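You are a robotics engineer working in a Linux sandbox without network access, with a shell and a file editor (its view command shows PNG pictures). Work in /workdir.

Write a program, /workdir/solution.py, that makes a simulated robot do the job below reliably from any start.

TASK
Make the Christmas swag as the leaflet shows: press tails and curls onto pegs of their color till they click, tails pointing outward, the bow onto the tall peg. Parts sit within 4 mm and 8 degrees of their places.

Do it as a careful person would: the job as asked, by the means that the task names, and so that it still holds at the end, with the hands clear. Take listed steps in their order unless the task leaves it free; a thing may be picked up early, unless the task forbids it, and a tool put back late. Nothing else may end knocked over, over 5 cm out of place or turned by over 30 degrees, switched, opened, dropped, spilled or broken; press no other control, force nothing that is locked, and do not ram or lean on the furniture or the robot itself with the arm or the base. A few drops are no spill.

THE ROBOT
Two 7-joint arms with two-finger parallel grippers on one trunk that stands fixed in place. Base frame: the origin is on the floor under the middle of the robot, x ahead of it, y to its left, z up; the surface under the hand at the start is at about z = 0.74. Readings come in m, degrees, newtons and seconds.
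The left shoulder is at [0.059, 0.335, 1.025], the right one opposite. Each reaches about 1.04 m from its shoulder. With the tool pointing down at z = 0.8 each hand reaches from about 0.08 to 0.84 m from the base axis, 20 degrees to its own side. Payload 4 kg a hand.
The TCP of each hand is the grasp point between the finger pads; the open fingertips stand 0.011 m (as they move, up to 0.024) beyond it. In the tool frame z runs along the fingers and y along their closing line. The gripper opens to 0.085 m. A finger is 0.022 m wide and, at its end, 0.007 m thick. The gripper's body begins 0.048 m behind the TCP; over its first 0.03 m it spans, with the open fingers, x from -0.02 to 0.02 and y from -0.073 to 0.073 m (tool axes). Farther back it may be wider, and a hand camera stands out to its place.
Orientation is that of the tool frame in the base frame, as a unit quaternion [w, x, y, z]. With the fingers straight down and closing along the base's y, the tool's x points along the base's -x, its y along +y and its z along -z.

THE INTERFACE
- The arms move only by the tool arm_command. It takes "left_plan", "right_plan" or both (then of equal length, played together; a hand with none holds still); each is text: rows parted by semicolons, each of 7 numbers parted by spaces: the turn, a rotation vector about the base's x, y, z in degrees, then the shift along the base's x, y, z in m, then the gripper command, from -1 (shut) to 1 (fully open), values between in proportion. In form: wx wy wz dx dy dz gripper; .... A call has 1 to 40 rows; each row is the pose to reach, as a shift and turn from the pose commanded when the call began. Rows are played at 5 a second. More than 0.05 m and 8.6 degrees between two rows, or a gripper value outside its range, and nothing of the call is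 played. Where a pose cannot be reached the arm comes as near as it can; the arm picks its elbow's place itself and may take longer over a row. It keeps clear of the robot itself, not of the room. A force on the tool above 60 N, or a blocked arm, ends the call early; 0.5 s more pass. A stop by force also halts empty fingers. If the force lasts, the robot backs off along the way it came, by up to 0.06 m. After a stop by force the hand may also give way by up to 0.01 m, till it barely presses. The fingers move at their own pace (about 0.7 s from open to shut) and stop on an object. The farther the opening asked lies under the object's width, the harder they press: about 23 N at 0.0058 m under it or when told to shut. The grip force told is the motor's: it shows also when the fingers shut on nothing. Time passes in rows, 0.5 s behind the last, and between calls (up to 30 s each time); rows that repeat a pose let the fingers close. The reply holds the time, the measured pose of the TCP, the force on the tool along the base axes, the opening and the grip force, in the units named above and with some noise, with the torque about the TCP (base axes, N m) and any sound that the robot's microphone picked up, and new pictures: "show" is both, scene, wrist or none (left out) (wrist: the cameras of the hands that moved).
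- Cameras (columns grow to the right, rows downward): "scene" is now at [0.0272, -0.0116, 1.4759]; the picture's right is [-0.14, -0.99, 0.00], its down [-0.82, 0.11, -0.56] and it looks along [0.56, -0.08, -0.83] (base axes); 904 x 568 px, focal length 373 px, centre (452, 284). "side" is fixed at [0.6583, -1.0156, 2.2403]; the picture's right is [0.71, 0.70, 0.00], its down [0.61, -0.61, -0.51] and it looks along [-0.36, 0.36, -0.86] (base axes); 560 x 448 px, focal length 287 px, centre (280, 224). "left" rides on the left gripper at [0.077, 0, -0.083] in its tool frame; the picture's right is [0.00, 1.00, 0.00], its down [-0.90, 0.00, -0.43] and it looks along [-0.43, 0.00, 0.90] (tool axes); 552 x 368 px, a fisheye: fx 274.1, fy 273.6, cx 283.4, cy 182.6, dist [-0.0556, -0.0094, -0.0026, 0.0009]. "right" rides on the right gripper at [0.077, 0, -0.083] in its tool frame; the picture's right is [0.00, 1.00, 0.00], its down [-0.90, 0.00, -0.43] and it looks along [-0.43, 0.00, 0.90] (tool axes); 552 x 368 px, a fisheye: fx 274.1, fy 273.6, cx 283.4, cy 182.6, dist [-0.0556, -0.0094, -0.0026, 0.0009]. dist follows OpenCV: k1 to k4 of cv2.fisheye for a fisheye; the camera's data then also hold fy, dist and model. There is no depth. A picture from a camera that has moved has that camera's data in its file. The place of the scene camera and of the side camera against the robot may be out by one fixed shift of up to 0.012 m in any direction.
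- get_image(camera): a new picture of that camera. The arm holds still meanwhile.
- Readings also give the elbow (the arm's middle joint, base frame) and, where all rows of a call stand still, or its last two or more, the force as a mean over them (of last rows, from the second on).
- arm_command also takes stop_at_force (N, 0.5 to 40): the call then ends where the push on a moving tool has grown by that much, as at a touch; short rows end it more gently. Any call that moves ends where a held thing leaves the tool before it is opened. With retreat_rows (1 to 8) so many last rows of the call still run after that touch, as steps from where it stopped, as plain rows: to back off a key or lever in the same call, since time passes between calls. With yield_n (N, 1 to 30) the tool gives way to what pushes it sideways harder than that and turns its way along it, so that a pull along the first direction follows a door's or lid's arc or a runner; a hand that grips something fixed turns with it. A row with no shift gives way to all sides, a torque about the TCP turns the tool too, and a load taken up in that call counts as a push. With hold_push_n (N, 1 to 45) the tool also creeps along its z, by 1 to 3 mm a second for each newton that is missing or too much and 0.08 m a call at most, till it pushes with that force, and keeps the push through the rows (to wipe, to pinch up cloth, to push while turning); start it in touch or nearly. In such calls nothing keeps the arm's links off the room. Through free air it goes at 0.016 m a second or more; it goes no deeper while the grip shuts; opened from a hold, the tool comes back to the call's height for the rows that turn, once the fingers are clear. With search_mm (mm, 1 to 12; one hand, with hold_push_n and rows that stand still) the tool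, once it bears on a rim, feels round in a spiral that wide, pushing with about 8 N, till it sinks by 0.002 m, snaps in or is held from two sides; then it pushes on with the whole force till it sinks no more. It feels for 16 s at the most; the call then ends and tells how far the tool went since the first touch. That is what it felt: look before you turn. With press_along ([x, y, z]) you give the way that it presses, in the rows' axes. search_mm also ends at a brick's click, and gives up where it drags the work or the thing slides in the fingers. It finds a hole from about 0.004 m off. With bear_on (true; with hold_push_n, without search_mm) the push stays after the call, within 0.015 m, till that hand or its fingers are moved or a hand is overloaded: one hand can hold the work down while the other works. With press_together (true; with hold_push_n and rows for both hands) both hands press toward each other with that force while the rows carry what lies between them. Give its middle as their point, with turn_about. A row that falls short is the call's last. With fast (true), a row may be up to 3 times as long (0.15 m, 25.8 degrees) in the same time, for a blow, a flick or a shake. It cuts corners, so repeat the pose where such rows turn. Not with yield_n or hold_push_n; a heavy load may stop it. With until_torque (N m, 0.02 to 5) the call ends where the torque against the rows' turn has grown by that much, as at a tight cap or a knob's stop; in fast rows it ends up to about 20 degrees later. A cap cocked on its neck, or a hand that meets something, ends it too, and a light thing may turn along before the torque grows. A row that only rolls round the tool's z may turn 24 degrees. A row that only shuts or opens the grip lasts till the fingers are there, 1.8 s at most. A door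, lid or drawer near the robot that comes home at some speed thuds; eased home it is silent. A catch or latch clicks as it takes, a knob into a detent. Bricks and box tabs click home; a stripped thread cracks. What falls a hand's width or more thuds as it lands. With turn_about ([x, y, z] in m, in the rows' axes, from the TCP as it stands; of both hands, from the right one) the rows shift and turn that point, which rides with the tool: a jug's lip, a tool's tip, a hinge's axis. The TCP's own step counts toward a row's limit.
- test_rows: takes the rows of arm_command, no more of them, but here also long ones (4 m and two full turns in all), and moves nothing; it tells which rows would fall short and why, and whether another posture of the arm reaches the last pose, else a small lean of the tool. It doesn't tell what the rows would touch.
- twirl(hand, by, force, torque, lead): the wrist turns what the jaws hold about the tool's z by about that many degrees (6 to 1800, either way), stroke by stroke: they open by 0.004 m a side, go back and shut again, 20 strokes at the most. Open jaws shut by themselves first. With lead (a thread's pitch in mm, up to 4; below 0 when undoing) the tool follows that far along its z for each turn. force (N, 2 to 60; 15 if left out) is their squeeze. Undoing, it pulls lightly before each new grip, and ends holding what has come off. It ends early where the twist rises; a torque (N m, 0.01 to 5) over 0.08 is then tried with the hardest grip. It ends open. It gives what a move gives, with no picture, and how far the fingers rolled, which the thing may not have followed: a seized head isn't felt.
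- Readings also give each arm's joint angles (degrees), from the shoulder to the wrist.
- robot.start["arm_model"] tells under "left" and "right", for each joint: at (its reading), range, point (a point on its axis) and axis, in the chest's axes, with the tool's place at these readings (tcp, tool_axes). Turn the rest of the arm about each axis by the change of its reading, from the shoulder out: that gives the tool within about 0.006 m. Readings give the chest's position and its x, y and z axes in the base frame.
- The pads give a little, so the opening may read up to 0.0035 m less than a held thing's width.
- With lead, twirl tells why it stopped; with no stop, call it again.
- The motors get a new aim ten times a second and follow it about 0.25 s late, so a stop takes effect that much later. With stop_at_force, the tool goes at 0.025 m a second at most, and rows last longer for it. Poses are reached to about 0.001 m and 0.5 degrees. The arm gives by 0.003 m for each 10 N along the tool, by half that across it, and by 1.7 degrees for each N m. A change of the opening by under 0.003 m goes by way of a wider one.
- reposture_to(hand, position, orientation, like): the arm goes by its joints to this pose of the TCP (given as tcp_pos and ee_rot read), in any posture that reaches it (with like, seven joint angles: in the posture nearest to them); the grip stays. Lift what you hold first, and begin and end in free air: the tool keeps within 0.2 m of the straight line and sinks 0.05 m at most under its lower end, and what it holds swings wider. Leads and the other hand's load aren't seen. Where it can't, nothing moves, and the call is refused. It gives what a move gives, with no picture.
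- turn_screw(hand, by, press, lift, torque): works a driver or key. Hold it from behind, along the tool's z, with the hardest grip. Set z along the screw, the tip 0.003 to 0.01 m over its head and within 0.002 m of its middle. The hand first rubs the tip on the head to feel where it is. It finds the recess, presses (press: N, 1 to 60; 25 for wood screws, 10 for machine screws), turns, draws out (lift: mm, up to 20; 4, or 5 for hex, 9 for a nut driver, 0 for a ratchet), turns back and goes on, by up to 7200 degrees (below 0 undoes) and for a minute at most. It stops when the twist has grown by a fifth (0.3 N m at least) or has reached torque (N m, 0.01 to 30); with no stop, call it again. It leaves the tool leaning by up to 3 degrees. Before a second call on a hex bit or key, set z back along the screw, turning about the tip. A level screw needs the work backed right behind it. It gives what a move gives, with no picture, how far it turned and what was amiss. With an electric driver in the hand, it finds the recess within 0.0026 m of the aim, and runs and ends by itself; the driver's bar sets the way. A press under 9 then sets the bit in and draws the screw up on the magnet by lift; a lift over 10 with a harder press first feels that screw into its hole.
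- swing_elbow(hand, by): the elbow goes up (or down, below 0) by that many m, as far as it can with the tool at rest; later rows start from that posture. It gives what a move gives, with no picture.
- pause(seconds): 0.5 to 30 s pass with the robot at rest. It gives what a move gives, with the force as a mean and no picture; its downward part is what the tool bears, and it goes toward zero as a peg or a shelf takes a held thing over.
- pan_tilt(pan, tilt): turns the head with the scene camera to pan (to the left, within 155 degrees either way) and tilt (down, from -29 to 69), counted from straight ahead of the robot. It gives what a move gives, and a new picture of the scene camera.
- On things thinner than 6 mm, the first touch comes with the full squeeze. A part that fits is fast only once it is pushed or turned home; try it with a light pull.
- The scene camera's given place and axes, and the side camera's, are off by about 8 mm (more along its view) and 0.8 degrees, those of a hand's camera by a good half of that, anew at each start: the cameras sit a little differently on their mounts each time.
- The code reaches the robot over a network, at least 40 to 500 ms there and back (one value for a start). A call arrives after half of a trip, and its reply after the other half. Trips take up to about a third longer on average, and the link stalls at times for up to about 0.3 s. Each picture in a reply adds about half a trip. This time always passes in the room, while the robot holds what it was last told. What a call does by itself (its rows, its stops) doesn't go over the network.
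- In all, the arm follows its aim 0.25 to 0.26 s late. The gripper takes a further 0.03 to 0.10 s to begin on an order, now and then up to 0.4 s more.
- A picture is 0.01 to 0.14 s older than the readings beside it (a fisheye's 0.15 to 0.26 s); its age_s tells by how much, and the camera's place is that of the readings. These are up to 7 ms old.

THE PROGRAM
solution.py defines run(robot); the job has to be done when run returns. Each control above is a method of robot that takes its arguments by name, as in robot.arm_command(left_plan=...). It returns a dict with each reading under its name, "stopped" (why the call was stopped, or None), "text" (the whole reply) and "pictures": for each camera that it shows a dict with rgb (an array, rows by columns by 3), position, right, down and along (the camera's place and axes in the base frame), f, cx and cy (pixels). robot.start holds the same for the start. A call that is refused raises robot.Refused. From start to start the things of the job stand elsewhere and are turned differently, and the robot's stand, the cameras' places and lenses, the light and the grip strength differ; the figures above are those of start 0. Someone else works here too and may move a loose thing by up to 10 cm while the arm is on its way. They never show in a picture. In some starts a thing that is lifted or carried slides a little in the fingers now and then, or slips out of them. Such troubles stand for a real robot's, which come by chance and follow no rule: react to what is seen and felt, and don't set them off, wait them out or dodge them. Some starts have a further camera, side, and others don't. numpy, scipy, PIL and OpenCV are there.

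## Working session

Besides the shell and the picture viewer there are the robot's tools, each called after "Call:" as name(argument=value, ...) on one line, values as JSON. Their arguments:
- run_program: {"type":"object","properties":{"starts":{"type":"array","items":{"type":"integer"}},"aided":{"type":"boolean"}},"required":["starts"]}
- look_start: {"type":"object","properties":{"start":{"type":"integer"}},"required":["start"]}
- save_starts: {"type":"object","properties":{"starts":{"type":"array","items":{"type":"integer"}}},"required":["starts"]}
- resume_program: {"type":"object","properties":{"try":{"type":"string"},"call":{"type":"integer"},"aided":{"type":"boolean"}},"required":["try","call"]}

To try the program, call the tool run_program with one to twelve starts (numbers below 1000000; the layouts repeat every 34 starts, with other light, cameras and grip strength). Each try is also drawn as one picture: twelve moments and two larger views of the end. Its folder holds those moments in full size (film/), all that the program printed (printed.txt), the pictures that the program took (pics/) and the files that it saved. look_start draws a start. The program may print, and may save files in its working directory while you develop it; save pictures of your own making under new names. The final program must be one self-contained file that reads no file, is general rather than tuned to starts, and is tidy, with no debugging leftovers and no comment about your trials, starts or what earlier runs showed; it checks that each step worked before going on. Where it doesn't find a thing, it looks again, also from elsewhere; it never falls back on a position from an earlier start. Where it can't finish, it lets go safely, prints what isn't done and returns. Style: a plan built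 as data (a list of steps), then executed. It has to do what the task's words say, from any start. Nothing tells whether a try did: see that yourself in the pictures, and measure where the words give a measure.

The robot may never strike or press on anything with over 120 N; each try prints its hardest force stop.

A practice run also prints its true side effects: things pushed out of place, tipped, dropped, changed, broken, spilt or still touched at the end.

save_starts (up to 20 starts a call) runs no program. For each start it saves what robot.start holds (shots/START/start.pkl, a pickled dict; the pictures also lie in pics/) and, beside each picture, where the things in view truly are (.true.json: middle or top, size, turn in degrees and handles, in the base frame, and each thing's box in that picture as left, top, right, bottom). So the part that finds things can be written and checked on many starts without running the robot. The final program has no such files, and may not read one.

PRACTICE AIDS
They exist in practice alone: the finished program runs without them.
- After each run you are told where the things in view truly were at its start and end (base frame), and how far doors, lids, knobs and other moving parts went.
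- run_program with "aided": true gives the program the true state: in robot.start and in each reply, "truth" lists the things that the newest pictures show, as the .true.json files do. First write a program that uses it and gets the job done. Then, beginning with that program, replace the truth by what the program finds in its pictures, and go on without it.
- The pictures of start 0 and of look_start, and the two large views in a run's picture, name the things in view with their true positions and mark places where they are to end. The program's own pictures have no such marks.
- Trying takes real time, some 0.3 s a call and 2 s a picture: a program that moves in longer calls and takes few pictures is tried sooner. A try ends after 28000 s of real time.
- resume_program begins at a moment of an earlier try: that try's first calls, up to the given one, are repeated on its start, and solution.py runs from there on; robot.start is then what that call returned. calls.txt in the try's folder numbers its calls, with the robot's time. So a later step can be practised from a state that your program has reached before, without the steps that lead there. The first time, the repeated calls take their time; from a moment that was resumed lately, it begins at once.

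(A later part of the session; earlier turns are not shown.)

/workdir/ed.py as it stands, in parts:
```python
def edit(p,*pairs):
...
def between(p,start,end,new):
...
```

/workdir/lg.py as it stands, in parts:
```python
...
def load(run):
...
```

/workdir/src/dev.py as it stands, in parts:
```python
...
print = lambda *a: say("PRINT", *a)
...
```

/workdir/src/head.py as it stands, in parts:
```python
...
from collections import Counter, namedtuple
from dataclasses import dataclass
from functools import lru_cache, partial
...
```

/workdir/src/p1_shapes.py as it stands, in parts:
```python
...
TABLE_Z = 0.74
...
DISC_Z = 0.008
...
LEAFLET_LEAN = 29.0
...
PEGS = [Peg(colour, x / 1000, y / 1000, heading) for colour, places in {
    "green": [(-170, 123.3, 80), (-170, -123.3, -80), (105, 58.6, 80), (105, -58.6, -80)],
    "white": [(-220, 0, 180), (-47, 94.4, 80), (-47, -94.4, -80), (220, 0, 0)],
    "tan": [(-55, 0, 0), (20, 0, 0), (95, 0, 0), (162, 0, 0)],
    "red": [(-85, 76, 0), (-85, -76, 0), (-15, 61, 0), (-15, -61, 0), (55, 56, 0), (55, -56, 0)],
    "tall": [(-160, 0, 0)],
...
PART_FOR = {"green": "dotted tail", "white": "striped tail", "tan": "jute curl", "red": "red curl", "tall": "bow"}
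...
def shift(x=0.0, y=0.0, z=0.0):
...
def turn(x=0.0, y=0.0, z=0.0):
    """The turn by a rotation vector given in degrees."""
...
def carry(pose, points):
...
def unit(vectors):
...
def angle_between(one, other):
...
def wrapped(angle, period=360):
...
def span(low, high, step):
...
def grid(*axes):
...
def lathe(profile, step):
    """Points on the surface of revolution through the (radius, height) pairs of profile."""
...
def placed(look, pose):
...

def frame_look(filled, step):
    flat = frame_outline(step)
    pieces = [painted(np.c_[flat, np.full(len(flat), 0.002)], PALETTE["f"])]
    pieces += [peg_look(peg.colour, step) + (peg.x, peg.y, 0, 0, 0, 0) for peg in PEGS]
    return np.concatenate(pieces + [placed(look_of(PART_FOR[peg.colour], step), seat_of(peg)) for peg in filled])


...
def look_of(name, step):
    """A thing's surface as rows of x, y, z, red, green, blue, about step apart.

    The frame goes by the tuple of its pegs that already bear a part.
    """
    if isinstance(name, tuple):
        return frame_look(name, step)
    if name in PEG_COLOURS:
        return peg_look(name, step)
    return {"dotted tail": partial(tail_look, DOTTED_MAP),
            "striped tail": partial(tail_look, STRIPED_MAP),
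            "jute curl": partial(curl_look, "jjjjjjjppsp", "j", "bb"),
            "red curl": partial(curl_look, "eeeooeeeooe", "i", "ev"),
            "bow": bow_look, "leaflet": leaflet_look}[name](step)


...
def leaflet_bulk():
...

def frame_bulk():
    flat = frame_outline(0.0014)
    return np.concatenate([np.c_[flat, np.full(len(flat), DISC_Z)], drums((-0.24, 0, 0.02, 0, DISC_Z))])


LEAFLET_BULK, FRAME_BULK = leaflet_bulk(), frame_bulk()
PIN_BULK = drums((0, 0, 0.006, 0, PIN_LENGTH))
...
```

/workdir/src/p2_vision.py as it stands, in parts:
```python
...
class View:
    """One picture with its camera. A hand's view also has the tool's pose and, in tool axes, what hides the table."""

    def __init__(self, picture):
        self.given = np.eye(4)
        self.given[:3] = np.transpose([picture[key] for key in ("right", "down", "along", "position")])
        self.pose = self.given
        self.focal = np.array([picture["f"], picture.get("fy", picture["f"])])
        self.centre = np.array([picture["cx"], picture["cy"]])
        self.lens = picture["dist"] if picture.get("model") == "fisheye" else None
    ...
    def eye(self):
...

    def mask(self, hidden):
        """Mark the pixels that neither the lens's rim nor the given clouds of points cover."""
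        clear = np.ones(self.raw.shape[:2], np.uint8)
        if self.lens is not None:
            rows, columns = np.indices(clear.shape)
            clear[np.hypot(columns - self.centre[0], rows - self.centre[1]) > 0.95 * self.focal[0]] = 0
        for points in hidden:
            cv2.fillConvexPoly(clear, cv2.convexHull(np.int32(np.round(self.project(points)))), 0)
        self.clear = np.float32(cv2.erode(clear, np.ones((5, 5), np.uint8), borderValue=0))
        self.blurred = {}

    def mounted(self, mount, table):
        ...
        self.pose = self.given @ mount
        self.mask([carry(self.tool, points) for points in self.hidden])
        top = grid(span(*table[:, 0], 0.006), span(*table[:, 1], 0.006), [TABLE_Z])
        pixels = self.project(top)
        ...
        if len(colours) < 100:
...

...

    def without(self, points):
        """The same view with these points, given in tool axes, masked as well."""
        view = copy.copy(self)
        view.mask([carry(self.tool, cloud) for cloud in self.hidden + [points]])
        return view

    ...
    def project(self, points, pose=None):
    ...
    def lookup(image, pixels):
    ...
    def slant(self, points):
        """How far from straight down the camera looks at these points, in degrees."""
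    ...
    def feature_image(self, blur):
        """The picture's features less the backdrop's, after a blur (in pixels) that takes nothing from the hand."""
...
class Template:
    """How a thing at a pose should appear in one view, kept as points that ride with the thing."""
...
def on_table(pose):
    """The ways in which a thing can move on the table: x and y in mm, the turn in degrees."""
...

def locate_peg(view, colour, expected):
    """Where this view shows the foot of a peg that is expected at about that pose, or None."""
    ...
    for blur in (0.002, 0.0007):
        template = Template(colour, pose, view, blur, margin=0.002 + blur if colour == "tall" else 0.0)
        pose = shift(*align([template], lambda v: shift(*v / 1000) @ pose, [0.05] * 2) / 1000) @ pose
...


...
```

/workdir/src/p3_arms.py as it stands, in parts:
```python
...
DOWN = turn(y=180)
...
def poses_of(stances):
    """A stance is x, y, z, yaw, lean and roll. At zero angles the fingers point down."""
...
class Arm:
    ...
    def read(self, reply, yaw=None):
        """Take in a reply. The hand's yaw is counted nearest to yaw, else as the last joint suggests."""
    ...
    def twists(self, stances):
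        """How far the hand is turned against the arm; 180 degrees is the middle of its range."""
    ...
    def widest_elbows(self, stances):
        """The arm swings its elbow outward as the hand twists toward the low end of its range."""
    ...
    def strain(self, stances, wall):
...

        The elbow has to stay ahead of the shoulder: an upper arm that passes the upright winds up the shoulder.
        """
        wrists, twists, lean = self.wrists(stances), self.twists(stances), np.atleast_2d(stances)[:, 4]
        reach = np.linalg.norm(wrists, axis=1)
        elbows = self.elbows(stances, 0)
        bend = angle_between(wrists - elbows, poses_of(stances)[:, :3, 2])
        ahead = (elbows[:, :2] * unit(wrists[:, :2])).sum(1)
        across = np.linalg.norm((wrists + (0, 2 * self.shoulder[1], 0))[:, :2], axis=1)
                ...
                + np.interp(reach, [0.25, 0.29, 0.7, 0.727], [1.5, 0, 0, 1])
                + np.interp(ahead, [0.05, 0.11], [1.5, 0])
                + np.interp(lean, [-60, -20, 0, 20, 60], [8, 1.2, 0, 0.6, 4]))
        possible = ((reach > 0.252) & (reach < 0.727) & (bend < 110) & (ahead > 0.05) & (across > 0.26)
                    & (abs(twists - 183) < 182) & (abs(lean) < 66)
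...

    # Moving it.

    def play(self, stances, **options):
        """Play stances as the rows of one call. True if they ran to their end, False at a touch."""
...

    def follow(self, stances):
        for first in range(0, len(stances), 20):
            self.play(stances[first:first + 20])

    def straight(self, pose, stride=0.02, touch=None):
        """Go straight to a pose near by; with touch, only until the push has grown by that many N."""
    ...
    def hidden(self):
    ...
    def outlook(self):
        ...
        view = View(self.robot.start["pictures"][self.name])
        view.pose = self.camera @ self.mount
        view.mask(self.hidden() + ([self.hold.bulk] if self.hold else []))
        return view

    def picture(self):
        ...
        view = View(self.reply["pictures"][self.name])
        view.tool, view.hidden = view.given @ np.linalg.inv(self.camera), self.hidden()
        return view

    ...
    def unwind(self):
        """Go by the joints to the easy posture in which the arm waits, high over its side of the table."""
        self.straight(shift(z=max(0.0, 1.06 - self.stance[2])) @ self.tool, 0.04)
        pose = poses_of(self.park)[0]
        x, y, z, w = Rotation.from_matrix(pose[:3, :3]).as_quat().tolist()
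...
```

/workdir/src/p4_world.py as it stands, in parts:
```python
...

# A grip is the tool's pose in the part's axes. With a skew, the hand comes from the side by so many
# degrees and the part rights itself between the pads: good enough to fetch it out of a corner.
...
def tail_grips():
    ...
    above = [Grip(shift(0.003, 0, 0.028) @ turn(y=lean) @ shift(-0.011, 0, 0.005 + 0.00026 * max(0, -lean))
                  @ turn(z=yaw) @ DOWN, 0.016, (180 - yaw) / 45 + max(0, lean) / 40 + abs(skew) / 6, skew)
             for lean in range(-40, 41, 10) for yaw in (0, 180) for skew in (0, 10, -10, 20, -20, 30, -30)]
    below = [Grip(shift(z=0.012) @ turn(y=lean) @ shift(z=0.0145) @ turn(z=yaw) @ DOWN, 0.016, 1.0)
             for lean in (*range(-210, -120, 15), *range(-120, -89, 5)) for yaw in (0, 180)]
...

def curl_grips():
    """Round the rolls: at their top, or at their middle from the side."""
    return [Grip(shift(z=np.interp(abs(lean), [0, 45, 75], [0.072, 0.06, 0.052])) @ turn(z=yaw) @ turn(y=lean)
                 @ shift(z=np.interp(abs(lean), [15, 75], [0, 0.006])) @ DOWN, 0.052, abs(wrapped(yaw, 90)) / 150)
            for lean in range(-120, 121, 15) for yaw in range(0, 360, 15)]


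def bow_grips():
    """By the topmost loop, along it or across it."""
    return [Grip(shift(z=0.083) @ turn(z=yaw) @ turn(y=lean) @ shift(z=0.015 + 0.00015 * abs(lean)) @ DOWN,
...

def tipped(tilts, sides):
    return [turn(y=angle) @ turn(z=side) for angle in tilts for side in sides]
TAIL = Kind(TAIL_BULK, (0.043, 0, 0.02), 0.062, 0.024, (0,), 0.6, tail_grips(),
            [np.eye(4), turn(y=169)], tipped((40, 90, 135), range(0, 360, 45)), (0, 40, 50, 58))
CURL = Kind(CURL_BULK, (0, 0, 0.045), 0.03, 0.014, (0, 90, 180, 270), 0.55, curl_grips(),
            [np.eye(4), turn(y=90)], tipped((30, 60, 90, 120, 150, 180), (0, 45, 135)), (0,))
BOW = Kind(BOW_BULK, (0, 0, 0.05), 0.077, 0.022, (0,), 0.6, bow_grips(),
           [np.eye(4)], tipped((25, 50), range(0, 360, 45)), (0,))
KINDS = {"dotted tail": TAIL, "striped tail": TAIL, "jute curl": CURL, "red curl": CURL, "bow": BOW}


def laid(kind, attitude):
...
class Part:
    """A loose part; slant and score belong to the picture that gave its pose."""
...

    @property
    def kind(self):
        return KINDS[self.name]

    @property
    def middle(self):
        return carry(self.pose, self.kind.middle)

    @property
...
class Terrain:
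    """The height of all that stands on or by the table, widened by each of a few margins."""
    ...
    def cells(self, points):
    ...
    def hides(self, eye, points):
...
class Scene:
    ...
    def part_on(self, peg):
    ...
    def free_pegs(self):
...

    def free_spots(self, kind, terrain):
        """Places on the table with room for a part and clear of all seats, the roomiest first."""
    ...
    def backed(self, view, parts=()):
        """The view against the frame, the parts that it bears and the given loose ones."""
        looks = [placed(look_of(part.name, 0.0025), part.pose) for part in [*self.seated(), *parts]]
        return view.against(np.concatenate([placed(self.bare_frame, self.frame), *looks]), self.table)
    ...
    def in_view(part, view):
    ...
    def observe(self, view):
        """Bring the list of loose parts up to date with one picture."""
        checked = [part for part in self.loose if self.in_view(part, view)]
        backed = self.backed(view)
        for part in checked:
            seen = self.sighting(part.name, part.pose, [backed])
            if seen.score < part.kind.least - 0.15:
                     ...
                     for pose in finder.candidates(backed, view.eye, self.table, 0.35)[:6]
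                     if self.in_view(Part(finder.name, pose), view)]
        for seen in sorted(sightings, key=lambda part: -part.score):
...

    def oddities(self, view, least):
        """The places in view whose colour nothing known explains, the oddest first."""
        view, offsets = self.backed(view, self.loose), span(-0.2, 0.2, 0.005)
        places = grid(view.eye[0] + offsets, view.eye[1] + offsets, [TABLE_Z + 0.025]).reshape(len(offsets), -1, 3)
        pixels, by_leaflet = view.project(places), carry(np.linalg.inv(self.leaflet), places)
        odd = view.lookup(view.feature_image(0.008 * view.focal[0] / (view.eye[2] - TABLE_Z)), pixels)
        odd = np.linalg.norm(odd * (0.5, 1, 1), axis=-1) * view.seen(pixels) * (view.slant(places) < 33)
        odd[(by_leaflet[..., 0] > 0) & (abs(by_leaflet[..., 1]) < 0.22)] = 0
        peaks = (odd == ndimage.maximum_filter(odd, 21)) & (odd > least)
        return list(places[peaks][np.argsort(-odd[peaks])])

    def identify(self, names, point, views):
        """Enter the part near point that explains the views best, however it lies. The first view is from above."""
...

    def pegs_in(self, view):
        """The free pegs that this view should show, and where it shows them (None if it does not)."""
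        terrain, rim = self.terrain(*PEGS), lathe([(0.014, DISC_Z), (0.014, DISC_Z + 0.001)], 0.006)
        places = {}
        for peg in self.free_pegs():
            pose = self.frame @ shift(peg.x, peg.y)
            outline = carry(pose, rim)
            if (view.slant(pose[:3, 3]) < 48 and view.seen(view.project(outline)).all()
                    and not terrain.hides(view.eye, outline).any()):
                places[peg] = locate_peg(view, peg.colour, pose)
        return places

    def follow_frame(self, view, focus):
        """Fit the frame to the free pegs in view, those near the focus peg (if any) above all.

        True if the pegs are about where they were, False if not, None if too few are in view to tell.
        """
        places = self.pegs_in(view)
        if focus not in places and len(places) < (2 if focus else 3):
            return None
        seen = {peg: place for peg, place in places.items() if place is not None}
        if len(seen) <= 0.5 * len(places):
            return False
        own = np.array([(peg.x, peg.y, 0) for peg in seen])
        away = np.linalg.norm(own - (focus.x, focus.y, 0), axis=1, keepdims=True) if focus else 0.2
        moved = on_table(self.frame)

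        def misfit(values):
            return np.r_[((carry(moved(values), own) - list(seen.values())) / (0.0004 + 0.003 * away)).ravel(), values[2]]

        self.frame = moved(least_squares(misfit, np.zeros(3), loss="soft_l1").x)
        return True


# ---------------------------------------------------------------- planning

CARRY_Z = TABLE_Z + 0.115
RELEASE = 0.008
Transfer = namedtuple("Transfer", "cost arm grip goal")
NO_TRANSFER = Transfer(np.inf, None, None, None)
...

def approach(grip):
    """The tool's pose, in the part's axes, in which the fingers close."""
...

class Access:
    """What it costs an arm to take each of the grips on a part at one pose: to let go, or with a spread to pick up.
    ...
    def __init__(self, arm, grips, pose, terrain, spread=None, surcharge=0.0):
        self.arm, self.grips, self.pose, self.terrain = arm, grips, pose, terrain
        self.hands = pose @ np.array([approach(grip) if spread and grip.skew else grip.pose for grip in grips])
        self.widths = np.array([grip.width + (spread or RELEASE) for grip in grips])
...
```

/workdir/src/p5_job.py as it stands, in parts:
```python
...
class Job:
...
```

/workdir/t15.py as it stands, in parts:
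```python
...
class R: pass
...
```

```bash
cd /workdir && cat > t18.py <<'E'
from t15 import *
for s in (0,1,2,3,4,7,13,22):
    L=pickle.load(open(f'runs/014_start{s}/log.pkl','rb'));r=R();r.start=pickle.load(open(f'shots/{s}/start.pkl','rb'));job=Job(r);out=[]
    for e in L[8:]:
        for a in job.arms:
            if a.name+'_plan' in e['kw']:
                a.read(e);j=np.array(a.joints);d=wrapped(a.twists(a.stance)[0]-(180-a.side*j[6]*1))
                d2=wrapped(a.twists(a.stance)[0]-(180-j[6]))
                out.append([e['n'],d2,*j,a.side*(a.elbow-a.widest_elbows(a.stance)[0])[1]])
    o=np.array(out);print(s,'min',o[:,1:].min(0).round(2),'max',o[:,1:].max(0).round(2))
    bad=o[(abs(o[:,1])>50)|(abs(o[:,6])>75)|(o[:,7]<8)];print('  ',[(int(b[0]),int(b[1]),int(b[6]),int(b[7])) for b in bad][:22])
E
python3 t18.py
```

```text
0 min [ -40.15  -62.7     8.5   -42.2    20.3   -64.3     1.8  -126.6    -0.2 ] max [ 51.96  72.4   68.    77.3  138.    44.6   87.4  124.4    0.  ]
   [(192, -20, 23, 2), (193, -20, 23, 1), (194, -20, 23, 1), (195, -19, 23, 6), (246, 50, -60, 70), (247, 50, -60, 70), (248, 51, -64, 67), (249, 51, -64, 67), (250, 51, -64, 67), (251, 51, -62, 69)]
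1 min [ -25.07  -60.7     8.2   -37.2    39.7   -63.4    -0.4  -135.6    -0.24] max [ 68.44  97.8   65.2   96.8  142.1   33.5   86.9  154.2   -0.01]
   [(68, 50, -35, 85), (69, 51, -35, 86), (70, 51, -35, 86), (77, 53, -50, 26), (78, 53, -50, 26), (79, 53, -50, 26), (101, 54, -39, 53), (102, 57, -38, 56), (103, 57, -38, 56), (105, 54, -47, 30), (106, 54, -47, 30), (107, 68, -63, 24), (108, 68, -63, 24), (109, 68, -63, 24), (110, 60, -54, 27), (158, 32, -32, 7), (159, 32, -32, 7), (160, 32, -33, 0), (161, 32, -33, 0), (162, 32, -33, 0), (163, 32, -33, 3)]
2 min [ -38.53  -77.4     9.8   -50.9    33.8   -28.9    16.6  -139.8    -0.19] max [ 36.23  90.6   67.8   92.5  139.4   45.3   86.7  123.6    0.01]
   []
3 min [ -25.93  -52.3     7.5   -34.6    15.3  -164.8   -63.1  -114.7    -0.2 ] max [166.57  81.    71.3   62.4  138.8   31.2   92.   137.1    0.01]
   [(455, 15, -14, 2), (456, 15, -13, -1), (457, 15, -13, -1), (458, 15, -14, 4), (481, -10, -5, -7), (482, -11, -8, -10), (483, -11, -8, -10), (484, -13, -9, -12), (485, -13, -9, -12), (486, -13, -9, -12), (487, -12, -8, -11), (488, 59, -56, -46), (489, 59, -56, -46), (490, 166, -164, -55), (491, 166, -164, -55), (492, 66, -60, -51), (493, 50, -52, -60), (494, 50, -52, -60), (495, 48, -51, -61), (496, 47, -51, -63), (497, 47, -51, -63), (498, 52, -53, -59)]
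4 min [ -27.54  -46.8     7.6   -58.3    27.3   -51.2   -51.8  -132.9    -0.16] max [ 44.89  92.5   69.4   62.7  137.9   37.4   93.6  139.5    0.05]
   [(485, -27, 12, -11), (486, -26, 10, -14), (487, -26, 10, -14), (488, -26, 7, -17), (489, -27, 7, -17), (490, -27, 7, -17), (491, -27, 9, -16), (492, 24, -27, -38), (493, 24, -27, -38), (496, 13, -19, -36), (497, 4, -21, -47), (498, 5, -21, -47), (499, 3, -22, -49), (500, 2, -23, -51), (501, 2, -22, -51), (502, 5, -21, -48)]
7 min [ -45.71  -69.7     6.9   -51.9    20.2   -43.    -62.1  -139.2    -0.18] max [ 44.8   89.7   80.    67.3  138.    46.1   97.6  139.2    0.04]
   [(413, 33, -31, -35), (414, 40, -40, -44), (415, 40, -40, -44), (418, 44, -43, -46), (419, 32, -37, -58), (420, 32, -37, -58), (421, 31, -38, -61), (422, 29, -37, -62), (423, 29, -37, -61), (424, 33, -38, -57)]
13 min [ -27.51  -44.3     7.9   -35.8    23.3   -62.5    19.   -135.9    -0.23] max [ 64.29  97.6   65.8   84.9  141.6   30.5   97.7  132.4   -0.01]
   [(196, 53, -48, 37), (197, 53, -48, 37), (198, 64, -61, 31), (199, 64, -61, 31), (200, 64, -61, 31), (201, 58, -54, 34), (268, 51, -52, 40), (269, 51, -52, 40), (270, 51, -52, 40), (329, 54, -58, 54), (330, 54, -58, 54), (331, 56, -60, 53), (332, 56, -61, 53), (333, 55, -59, 54), (334, 55, -59, 54), (335, 55, -60, 53), (336, 56, -61, 52), (337, 55, -60, 53), (338, 55, -60, 53), (339, 55, -60, 53), (340, 56, -61, 52), (341, 55, -59, 53)]
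22 min [ -67.71 -103.6    13.1  -108.5    23.6  -152.7  -106.6  -129.6    -0.31] max [152.45  74.2   79.6   82.4  131.5   71.7   85.6  175.3    0.18]
   [(131, -61, 71, 9), (132, -61, 71, 9), (133, -67, 71, 0), (134, -67, 71, 0), (135, -67, 71, 0), (141, 78, -65, 20), (142, 87, -80, 4), (143, 87, -80, 4), (144, 79, -73, -13), (145, 79, -73, -13), (146, 79, -73, -13), (147, 78, -66, 18), (153, 5, 8, 3), (154, 1, 4, -4), (155, 1, 5, -4), (156, -1, 2, -8), (157, -1, 2, -8), (158, -1, 2, -8), (159, 3, 9, 2), (164, 143, -130, -1), (165, 138, -134, 10), (166, 138, -134, 10)]
```

```bash
cd /workdir
cp -r src src_014 && python3 - <<'E'
from ed import *
edit('head.py','from dataclasses','from contextlib import suppress\nfrom dataclasses')
# ---- shapes
edit('p1_shapes.py','''def frame_look(filled, step):''','''def cap_look(colour, step):
    """What shows where a peg is when a tail sits on it."""
    look = look_of(PART_FOR[colour], step)
    return placed(look[np.hypot(look[:, 0], look[:, 1]) < 0.016], shift(z=DISC_Z))


def frame_look(filled, step):''',
'''            "bow": bow_look,''','''            "green cap": partial(cap_look, "green"), "white cap": partial(cap_look, "white"),
            "bow": bow_look,''',
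'''def frame_bulk():''','''def leaflet_tiles():
    """The corners of small pieces that make up the leaflet's face."""
    return [carry(turn(y=LEAFLET_LEAN), grid([0], [y, y + 0.054], [z, z + 0.062]))
            for y, z in grid(np.arange(-4, 4) * 0.054, np.arange(5) * 0.062 - 0.005)]


def frame_bulk():''',
'LEAFLET_BULK, FRAME_BULK = leaflet_bulk(), frame_bulk()','LEAFLET_BULK, LEAFLET_TILES, FRAME_BULK = leaflet_bulk(), leaflet_tiles(), frame_bulk()')
# ---- vision
edit('p2_vision.py','''A hand's view also has the tool's pose and, in tool axes, what hides the table."""''','''A hand's view also has the tool's pose and the hand, as clouds of points."""''',
'''    def mask(self, hidden):
        """Mark the pixels that neither the lens's rim nor the given clouds of points cover."""''','''    def mask(self):
        """Mark the pixels that neither the lens's rim nor the hidden clouds of points cover."""''',
'for points in hidden:','for points in self.hidden:',
'''        self.mask([carry(self.tool, points) for points in self.hidden])
''','''        self.mask()
''',
'''    def without(self, points):
        """The same view with these points, given in tool axes, masked as well."""
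        view = copy.copy(self)
        view.mask([carry(self.tool, cloud) for cloud in self.hidden + [points]])
''','''    def without(self, clouds):
        """The same view with these clouds of points masked as well."""
        view = copy.copy(self)
        view.hidden = self.hidden + clouds
        view.mask()
''',
'''def locate_peg(view, colour, expected):''','''def locate_peg(view, name, expected):''',
'''Template(colour, pose, view, blur, margin=0.002 + blur if colour == "tall" else 0.0)''','''Template(name, pose, view, blur, margin=0.0)''')
# ---- arms
edit('p3_arms.py','''        view.pose = self.camera @ self.mount
        view.mask(self.hidden() + ([self.hold.bulk] if self.hold else []))
        return view
''','''        view.pose = self.camera @ self.mount
        return view.without(self.hidden() + ([self.hold.bulk] if self.hold else []))
''','''        view.tool, view.hidden = view.given @ np.linalg.inv(self.camera), self.hidden()
''','''        view.tool = view.given @ np.linalg.inv(self.camera)
        view.hidden = [carry(view.tool, points) for points in self.hidden()]
''','''        The elbow has to stay ahead of the shoulder: an upper arm that passes the upright winds up the shoulder.
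''','''        The elbow has to stay ahead of the shoulder: an upper arm that passes the upright winds up the shoulder.
        Likewise a hand that stands in line with the forearm, or above that line, tends to wind up the wrist.
''','''        bend = angle_between(wrists - elbows, poses_of(stances)[:, :3, 2])
''','''        fingers = poses_of(stances)[:, :3, 2]
        bend = angle_between(wrists - elbows, fingers)
        droop = (np.cross(unit(wrists - elbows), fingers) * unit(np.cross([0, 0, 1], wrists))).sum(1)
''','''                + np.interp(ahead, [0.05, 0.11], [1.5, 0])
''','''                + np.interp(ahead, [0.05, 0.11], [1.5, 0])
                + np.interp(droop, [-0.6, 0, 0.35], [3, 2, 0])
''','''    # Moving it.
''','''    @property
    def wound_up(self):
        """Whether the joints have left the posture that all this reckons with."""
        return abs(self.joints[4]) > 95 or self.joints[1] < -5 or abs(self.joints[6]) > 165

    # Moving it.
''','''    def follow(self, stances):
        for first in range(0, len(stances), 20):
            self.play(stances[first:first + 20])
''','''    def follow(self, stances, wary=False):
        """Play any number of stances. If wary, leave off and return False once the arm has wound up."""
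        for first in range(0, len(stances), 12):
            if wary and self.wound_up:
                return False
            self.play(stances[first:first + 12])
        return True
''','''        self.straight(shift(z=max(0.0, 1.06 - self.stance[2])) @ self.tool, 0.04)
''','''        with suppress(Setback):
            self.straight(shift(*np.subtract((0.5, self.side * 0.28, 1.08), self.stance[:3])) @ self.tool, 0.04)
''')
# ---- world
between('p4_world.py','# A grip is','Kind = ','''# A grip's pose is that of the tool in the part's axes.
Grip = namedtuple("Grip", "pose width cost")
''')
edit('p4_world.py','''                  @ turn(z=yaw) @ DOWN, 0.016, (180 - yaw) / 45 + max(0, lean) / 40 + abs(skew) / 6, skew)
             for lean in range(-40, 41, 10) for yaw in (0, 180) for skew in (0, 10, -10, 20, -20, 30, -30)]
''','''                  @ turn(z=yaw) @ DOWN, 0.016, (180 - yaw) / 45 + max(0, lean) / 40)
             for lean in range(-40, 41, 10) for yaw in (0, 180)]
''')
between('p4_world.py','def curl_grips','def bow_grips','''def curl_grips():
    """Round the rolls: at their top, or at their middle from the side. Between other curls, with the fingertips."""
    full = [Grip(shift(z=np.interp(abs(lean), [0, 45, 75], [0.072, 0.06, 0.052])) @ turn(z=yaw) @ turn(y=lean)
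                 @ shift(z=np.interp(abs(lean), [15, 75], [0, 0.006])) @ DOWN, 0.052, abs(wrapped(yaw, 90)) / 150)
            for lean in range(-120, 121, 15) for yaw in range(0, 360, 15)]
    return full + [Grip(shift(z=0.083) @ turn(z=yaw) @ DOWN, 0.052, 1.5) for yaw in range(0, 360, 15)]


''')
edit('p4_world.py','''def tipped(tilts, sides):''','''def touches():
    """Ways to hold the tips of the shut fingers just over the origin."""
    return [Grip(shift(z=0.008 + (abs(lean) + abs(roll)) / 6000) @ turn(z=yaw) @ turn(y=lean) @ turn(x=roll)
                 @ shift(z=0.024) @ DOWN, 0.0, 0.0)
            for yaw in range(0, 360, 30) for lean in range(-45, 46, 15) for roll in (0, 15, -15, 30, -30)]


def tipped(tilts, sides):''',
'''"red curl": CURL, "bow": BOW}
''','''"red curl": CURL, "bow": BOW}
TOUCHES = touches()
''',
'''    @property
    def sure(self):''','''    @property
    def top(self):
        """A level pose on the part, over its middle."""
        bulk = self.bulk
        return shift(*self.middle[:2], bulk[np.hypot(*(bulk - self.middle)[:, :2].T) < 0.02, 2].max())

    @property
    def sure(self):''',
'''    def free_spots(self, kind, terrain):''','''    def crowding(self, least):
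        """How far the frame has to come toward the robot till the parts on it keep this far from the leaflet."""
        terrain, ways = Terrain(carry(self.leaflet, LEAFLET_BULK), self.table), span(0, 0.12, 0.003)
        bulk = np.concatenate([self.part_on(peg).bulk[::9] for peg in self.free_pegs()])
        return ways[np.argmax(terrain.room(np.array([shift(-way) for way in ways]), bulk) >= least)]

    def slides(self, part, terrain):
        """Shifts along which a part can slide over the table, those that end with the most room round it first."""
        covered = terrain.heights > max(TABLE_Z, part.bulk[:, 2].min()) + 0.003
        room = cv2.distanceTransform(np.uint8(~covered), cv2.DIST_L2, 5).ravel() * terrain.CELL
        bulk, options = part.bulk[::20], []
        for angle, length in grid(range(0, 360, 20), [0.04, 0.07]):
            way = length * turn(z=angle)[:3, 0]
            path = room[terrain.cells(bulk + np.linspace(0, way, 8)[:, None])]
            end = (part.middle + way)[:2]
            if ((path == 0).sum(1).max() <= (path[0] == 0).sum() + 3
                    and (end > self.table[0] + 0.06).all() and (end < self.table[1] - 0.06).all()):
                options.append((np.minimum(path[-1], 0.09).mean(), shift(*way)))
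        return [slide for _, slide in sorted(options, key=lambda option: -option[0])]

    def free_spots(self, kind, terrain):''',
'''        """The view against the frame, the parts that it bears and the given loose ones."""
''','''        """The view, with the leaflet masked, against the frame, the parts that it bears and the given loose ones."""
        view = view.without([carry(self.leaflet, tile) for tile in LEAFLET_TILES])
''',
'''        checked = [part for part in self.loose if self.in_view(part, view)]
        backed = self.backed(view)
''','''        backed = self.backed(view)
        checked = [part for part in self.loose if self.in_view(part, backed)]
''','if self.in_view(Part(finder.name, pose), view)]','if self.in_view(Part(finder.name, pose), backed)]')
between('p4_world.py','    def oddities','    def identify','''    def oddities(self, view, least):
        """The places in view whose colour nothing known explains, the oddest first."""
        backed, offsets = self.backed(view, self.loose), span(-0.2, 0.2, 0.005)
        places = grid(view.eye[0] + offsets, view.eye[1] + offsets, [TABLE_Z + 0.025]).reshape(len(offsets), -1, 3)
        pixels, blur = view.project(places), 0.008 * view.focal[0] / (view.eye[2] - TABLE_Z)
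        shown, odd = (view.lookup(one.feature_image(blur), pixels) * (0.5, 1, 1) for one in (view, backed))
        odd = np.linalg.norm(odd, axis=-1) - ODD * np.linalg.norm(shown - odd, axis=-1)
        odd *= backed.seen(pixels) & (view.slant(places) < 33)
        peaks = (odd == ndimage.maximum_filter(odd, 21)) & (odd > least)
        return list(places[peaks][np.argsort(-odd[peaks])])

''')
between('p4_world.py','    def pegs_in','# ---------------------------------------------------------------- planning','''    def pegs_in(self, view):
        """The pegs that this view should show, bare or by a tail's cap, and where it does (None if it does not)."""
        terrain, rim = self.terrain(*PEGS), lathe([(0.014, DISC_Z), (0.014, DISC_Z + 0.001)], 0.006)
        places = {}
        for peg in PEGS:
            capped = peg in self.filled and self.part_on(peg).kind is TAIL
            if capped or peg not in self.filled and peg.colour != "tall":
                pose = self.frame @ shift(peg.x, peg.y) @ turn(z=peg.heading)
                outline = carry(pose, rim + (0, 0, 0.034 * capped))
                if (view.slant(pose[:3, 3]) < 48 and view.seen(view.project(outline)).all()
                        and not terrain.hides(view.eye, outline).any()):
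                    places[peg] = locate_peg(view, peg.colour + " cap" * capped, pose)
        return places

    def follow_frame(self, view, focus):
        """Fit the frame to the pegs in view, the bare ones near the focus peg (if any) above all.

        True if the pegs are about where they were, False if not, None if too few are in view to tell.
        """
        places = self.pegs_in(view)
        seen = {peg: place for peg, place in places.items() if place is not None}
        if focus not in seen and len(seen) < 2 and len(places) < 3:
            return None
        if len(seen) < 0.5 * len(places):
            return False
        own, moved = np.array([(peg.x, peg.y, 0) for peg in seen]), on_table(self.frame)
        doubt = np.array([[0.0004 + 0.0006 * (peg in self.filled)
                           + 0.003 * (np.hypot(peg.x - focus.x, peg.y - focus.y) if focus else 0.2)] for peg in seen])

        def misfit(values):
            return np.r_[((carry(moved(values), own) - list(seen.values())) / doubt).ravel(), values[2]]

        self.frame = moved(least_squares(misfit, np.zeros(3), loss="soft_l1").x)
        return True


''')
edit('p4_world.py','''RELEASE = 0.008
''','''RELEASE = 0.007
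ODD = 0.5
''')
between('p4_world.py','def approach','class Access','')
edit('p4_world.py','''[approach(grip) if spread and grip.skew else grip.pose for grip in grips]''','[grip.pose for grip in grips]')
E
sed -i 's/v.hidden=\[box_points(b,0.01) for b in hand_boxes(st\[.opening.\])\]/v.hidden=[carry(v.tool,box_points(b,0.01)) for b in hand_boxes(st["opening"])]/' lg.py; grep -n hidden lg.py
```

```text
16:    v=View(p);v.tool=st['tool'];v.hidden=[carry(v.tool,box_points(b,0.01)) for b in hand_boxes(st["opening"])]
```

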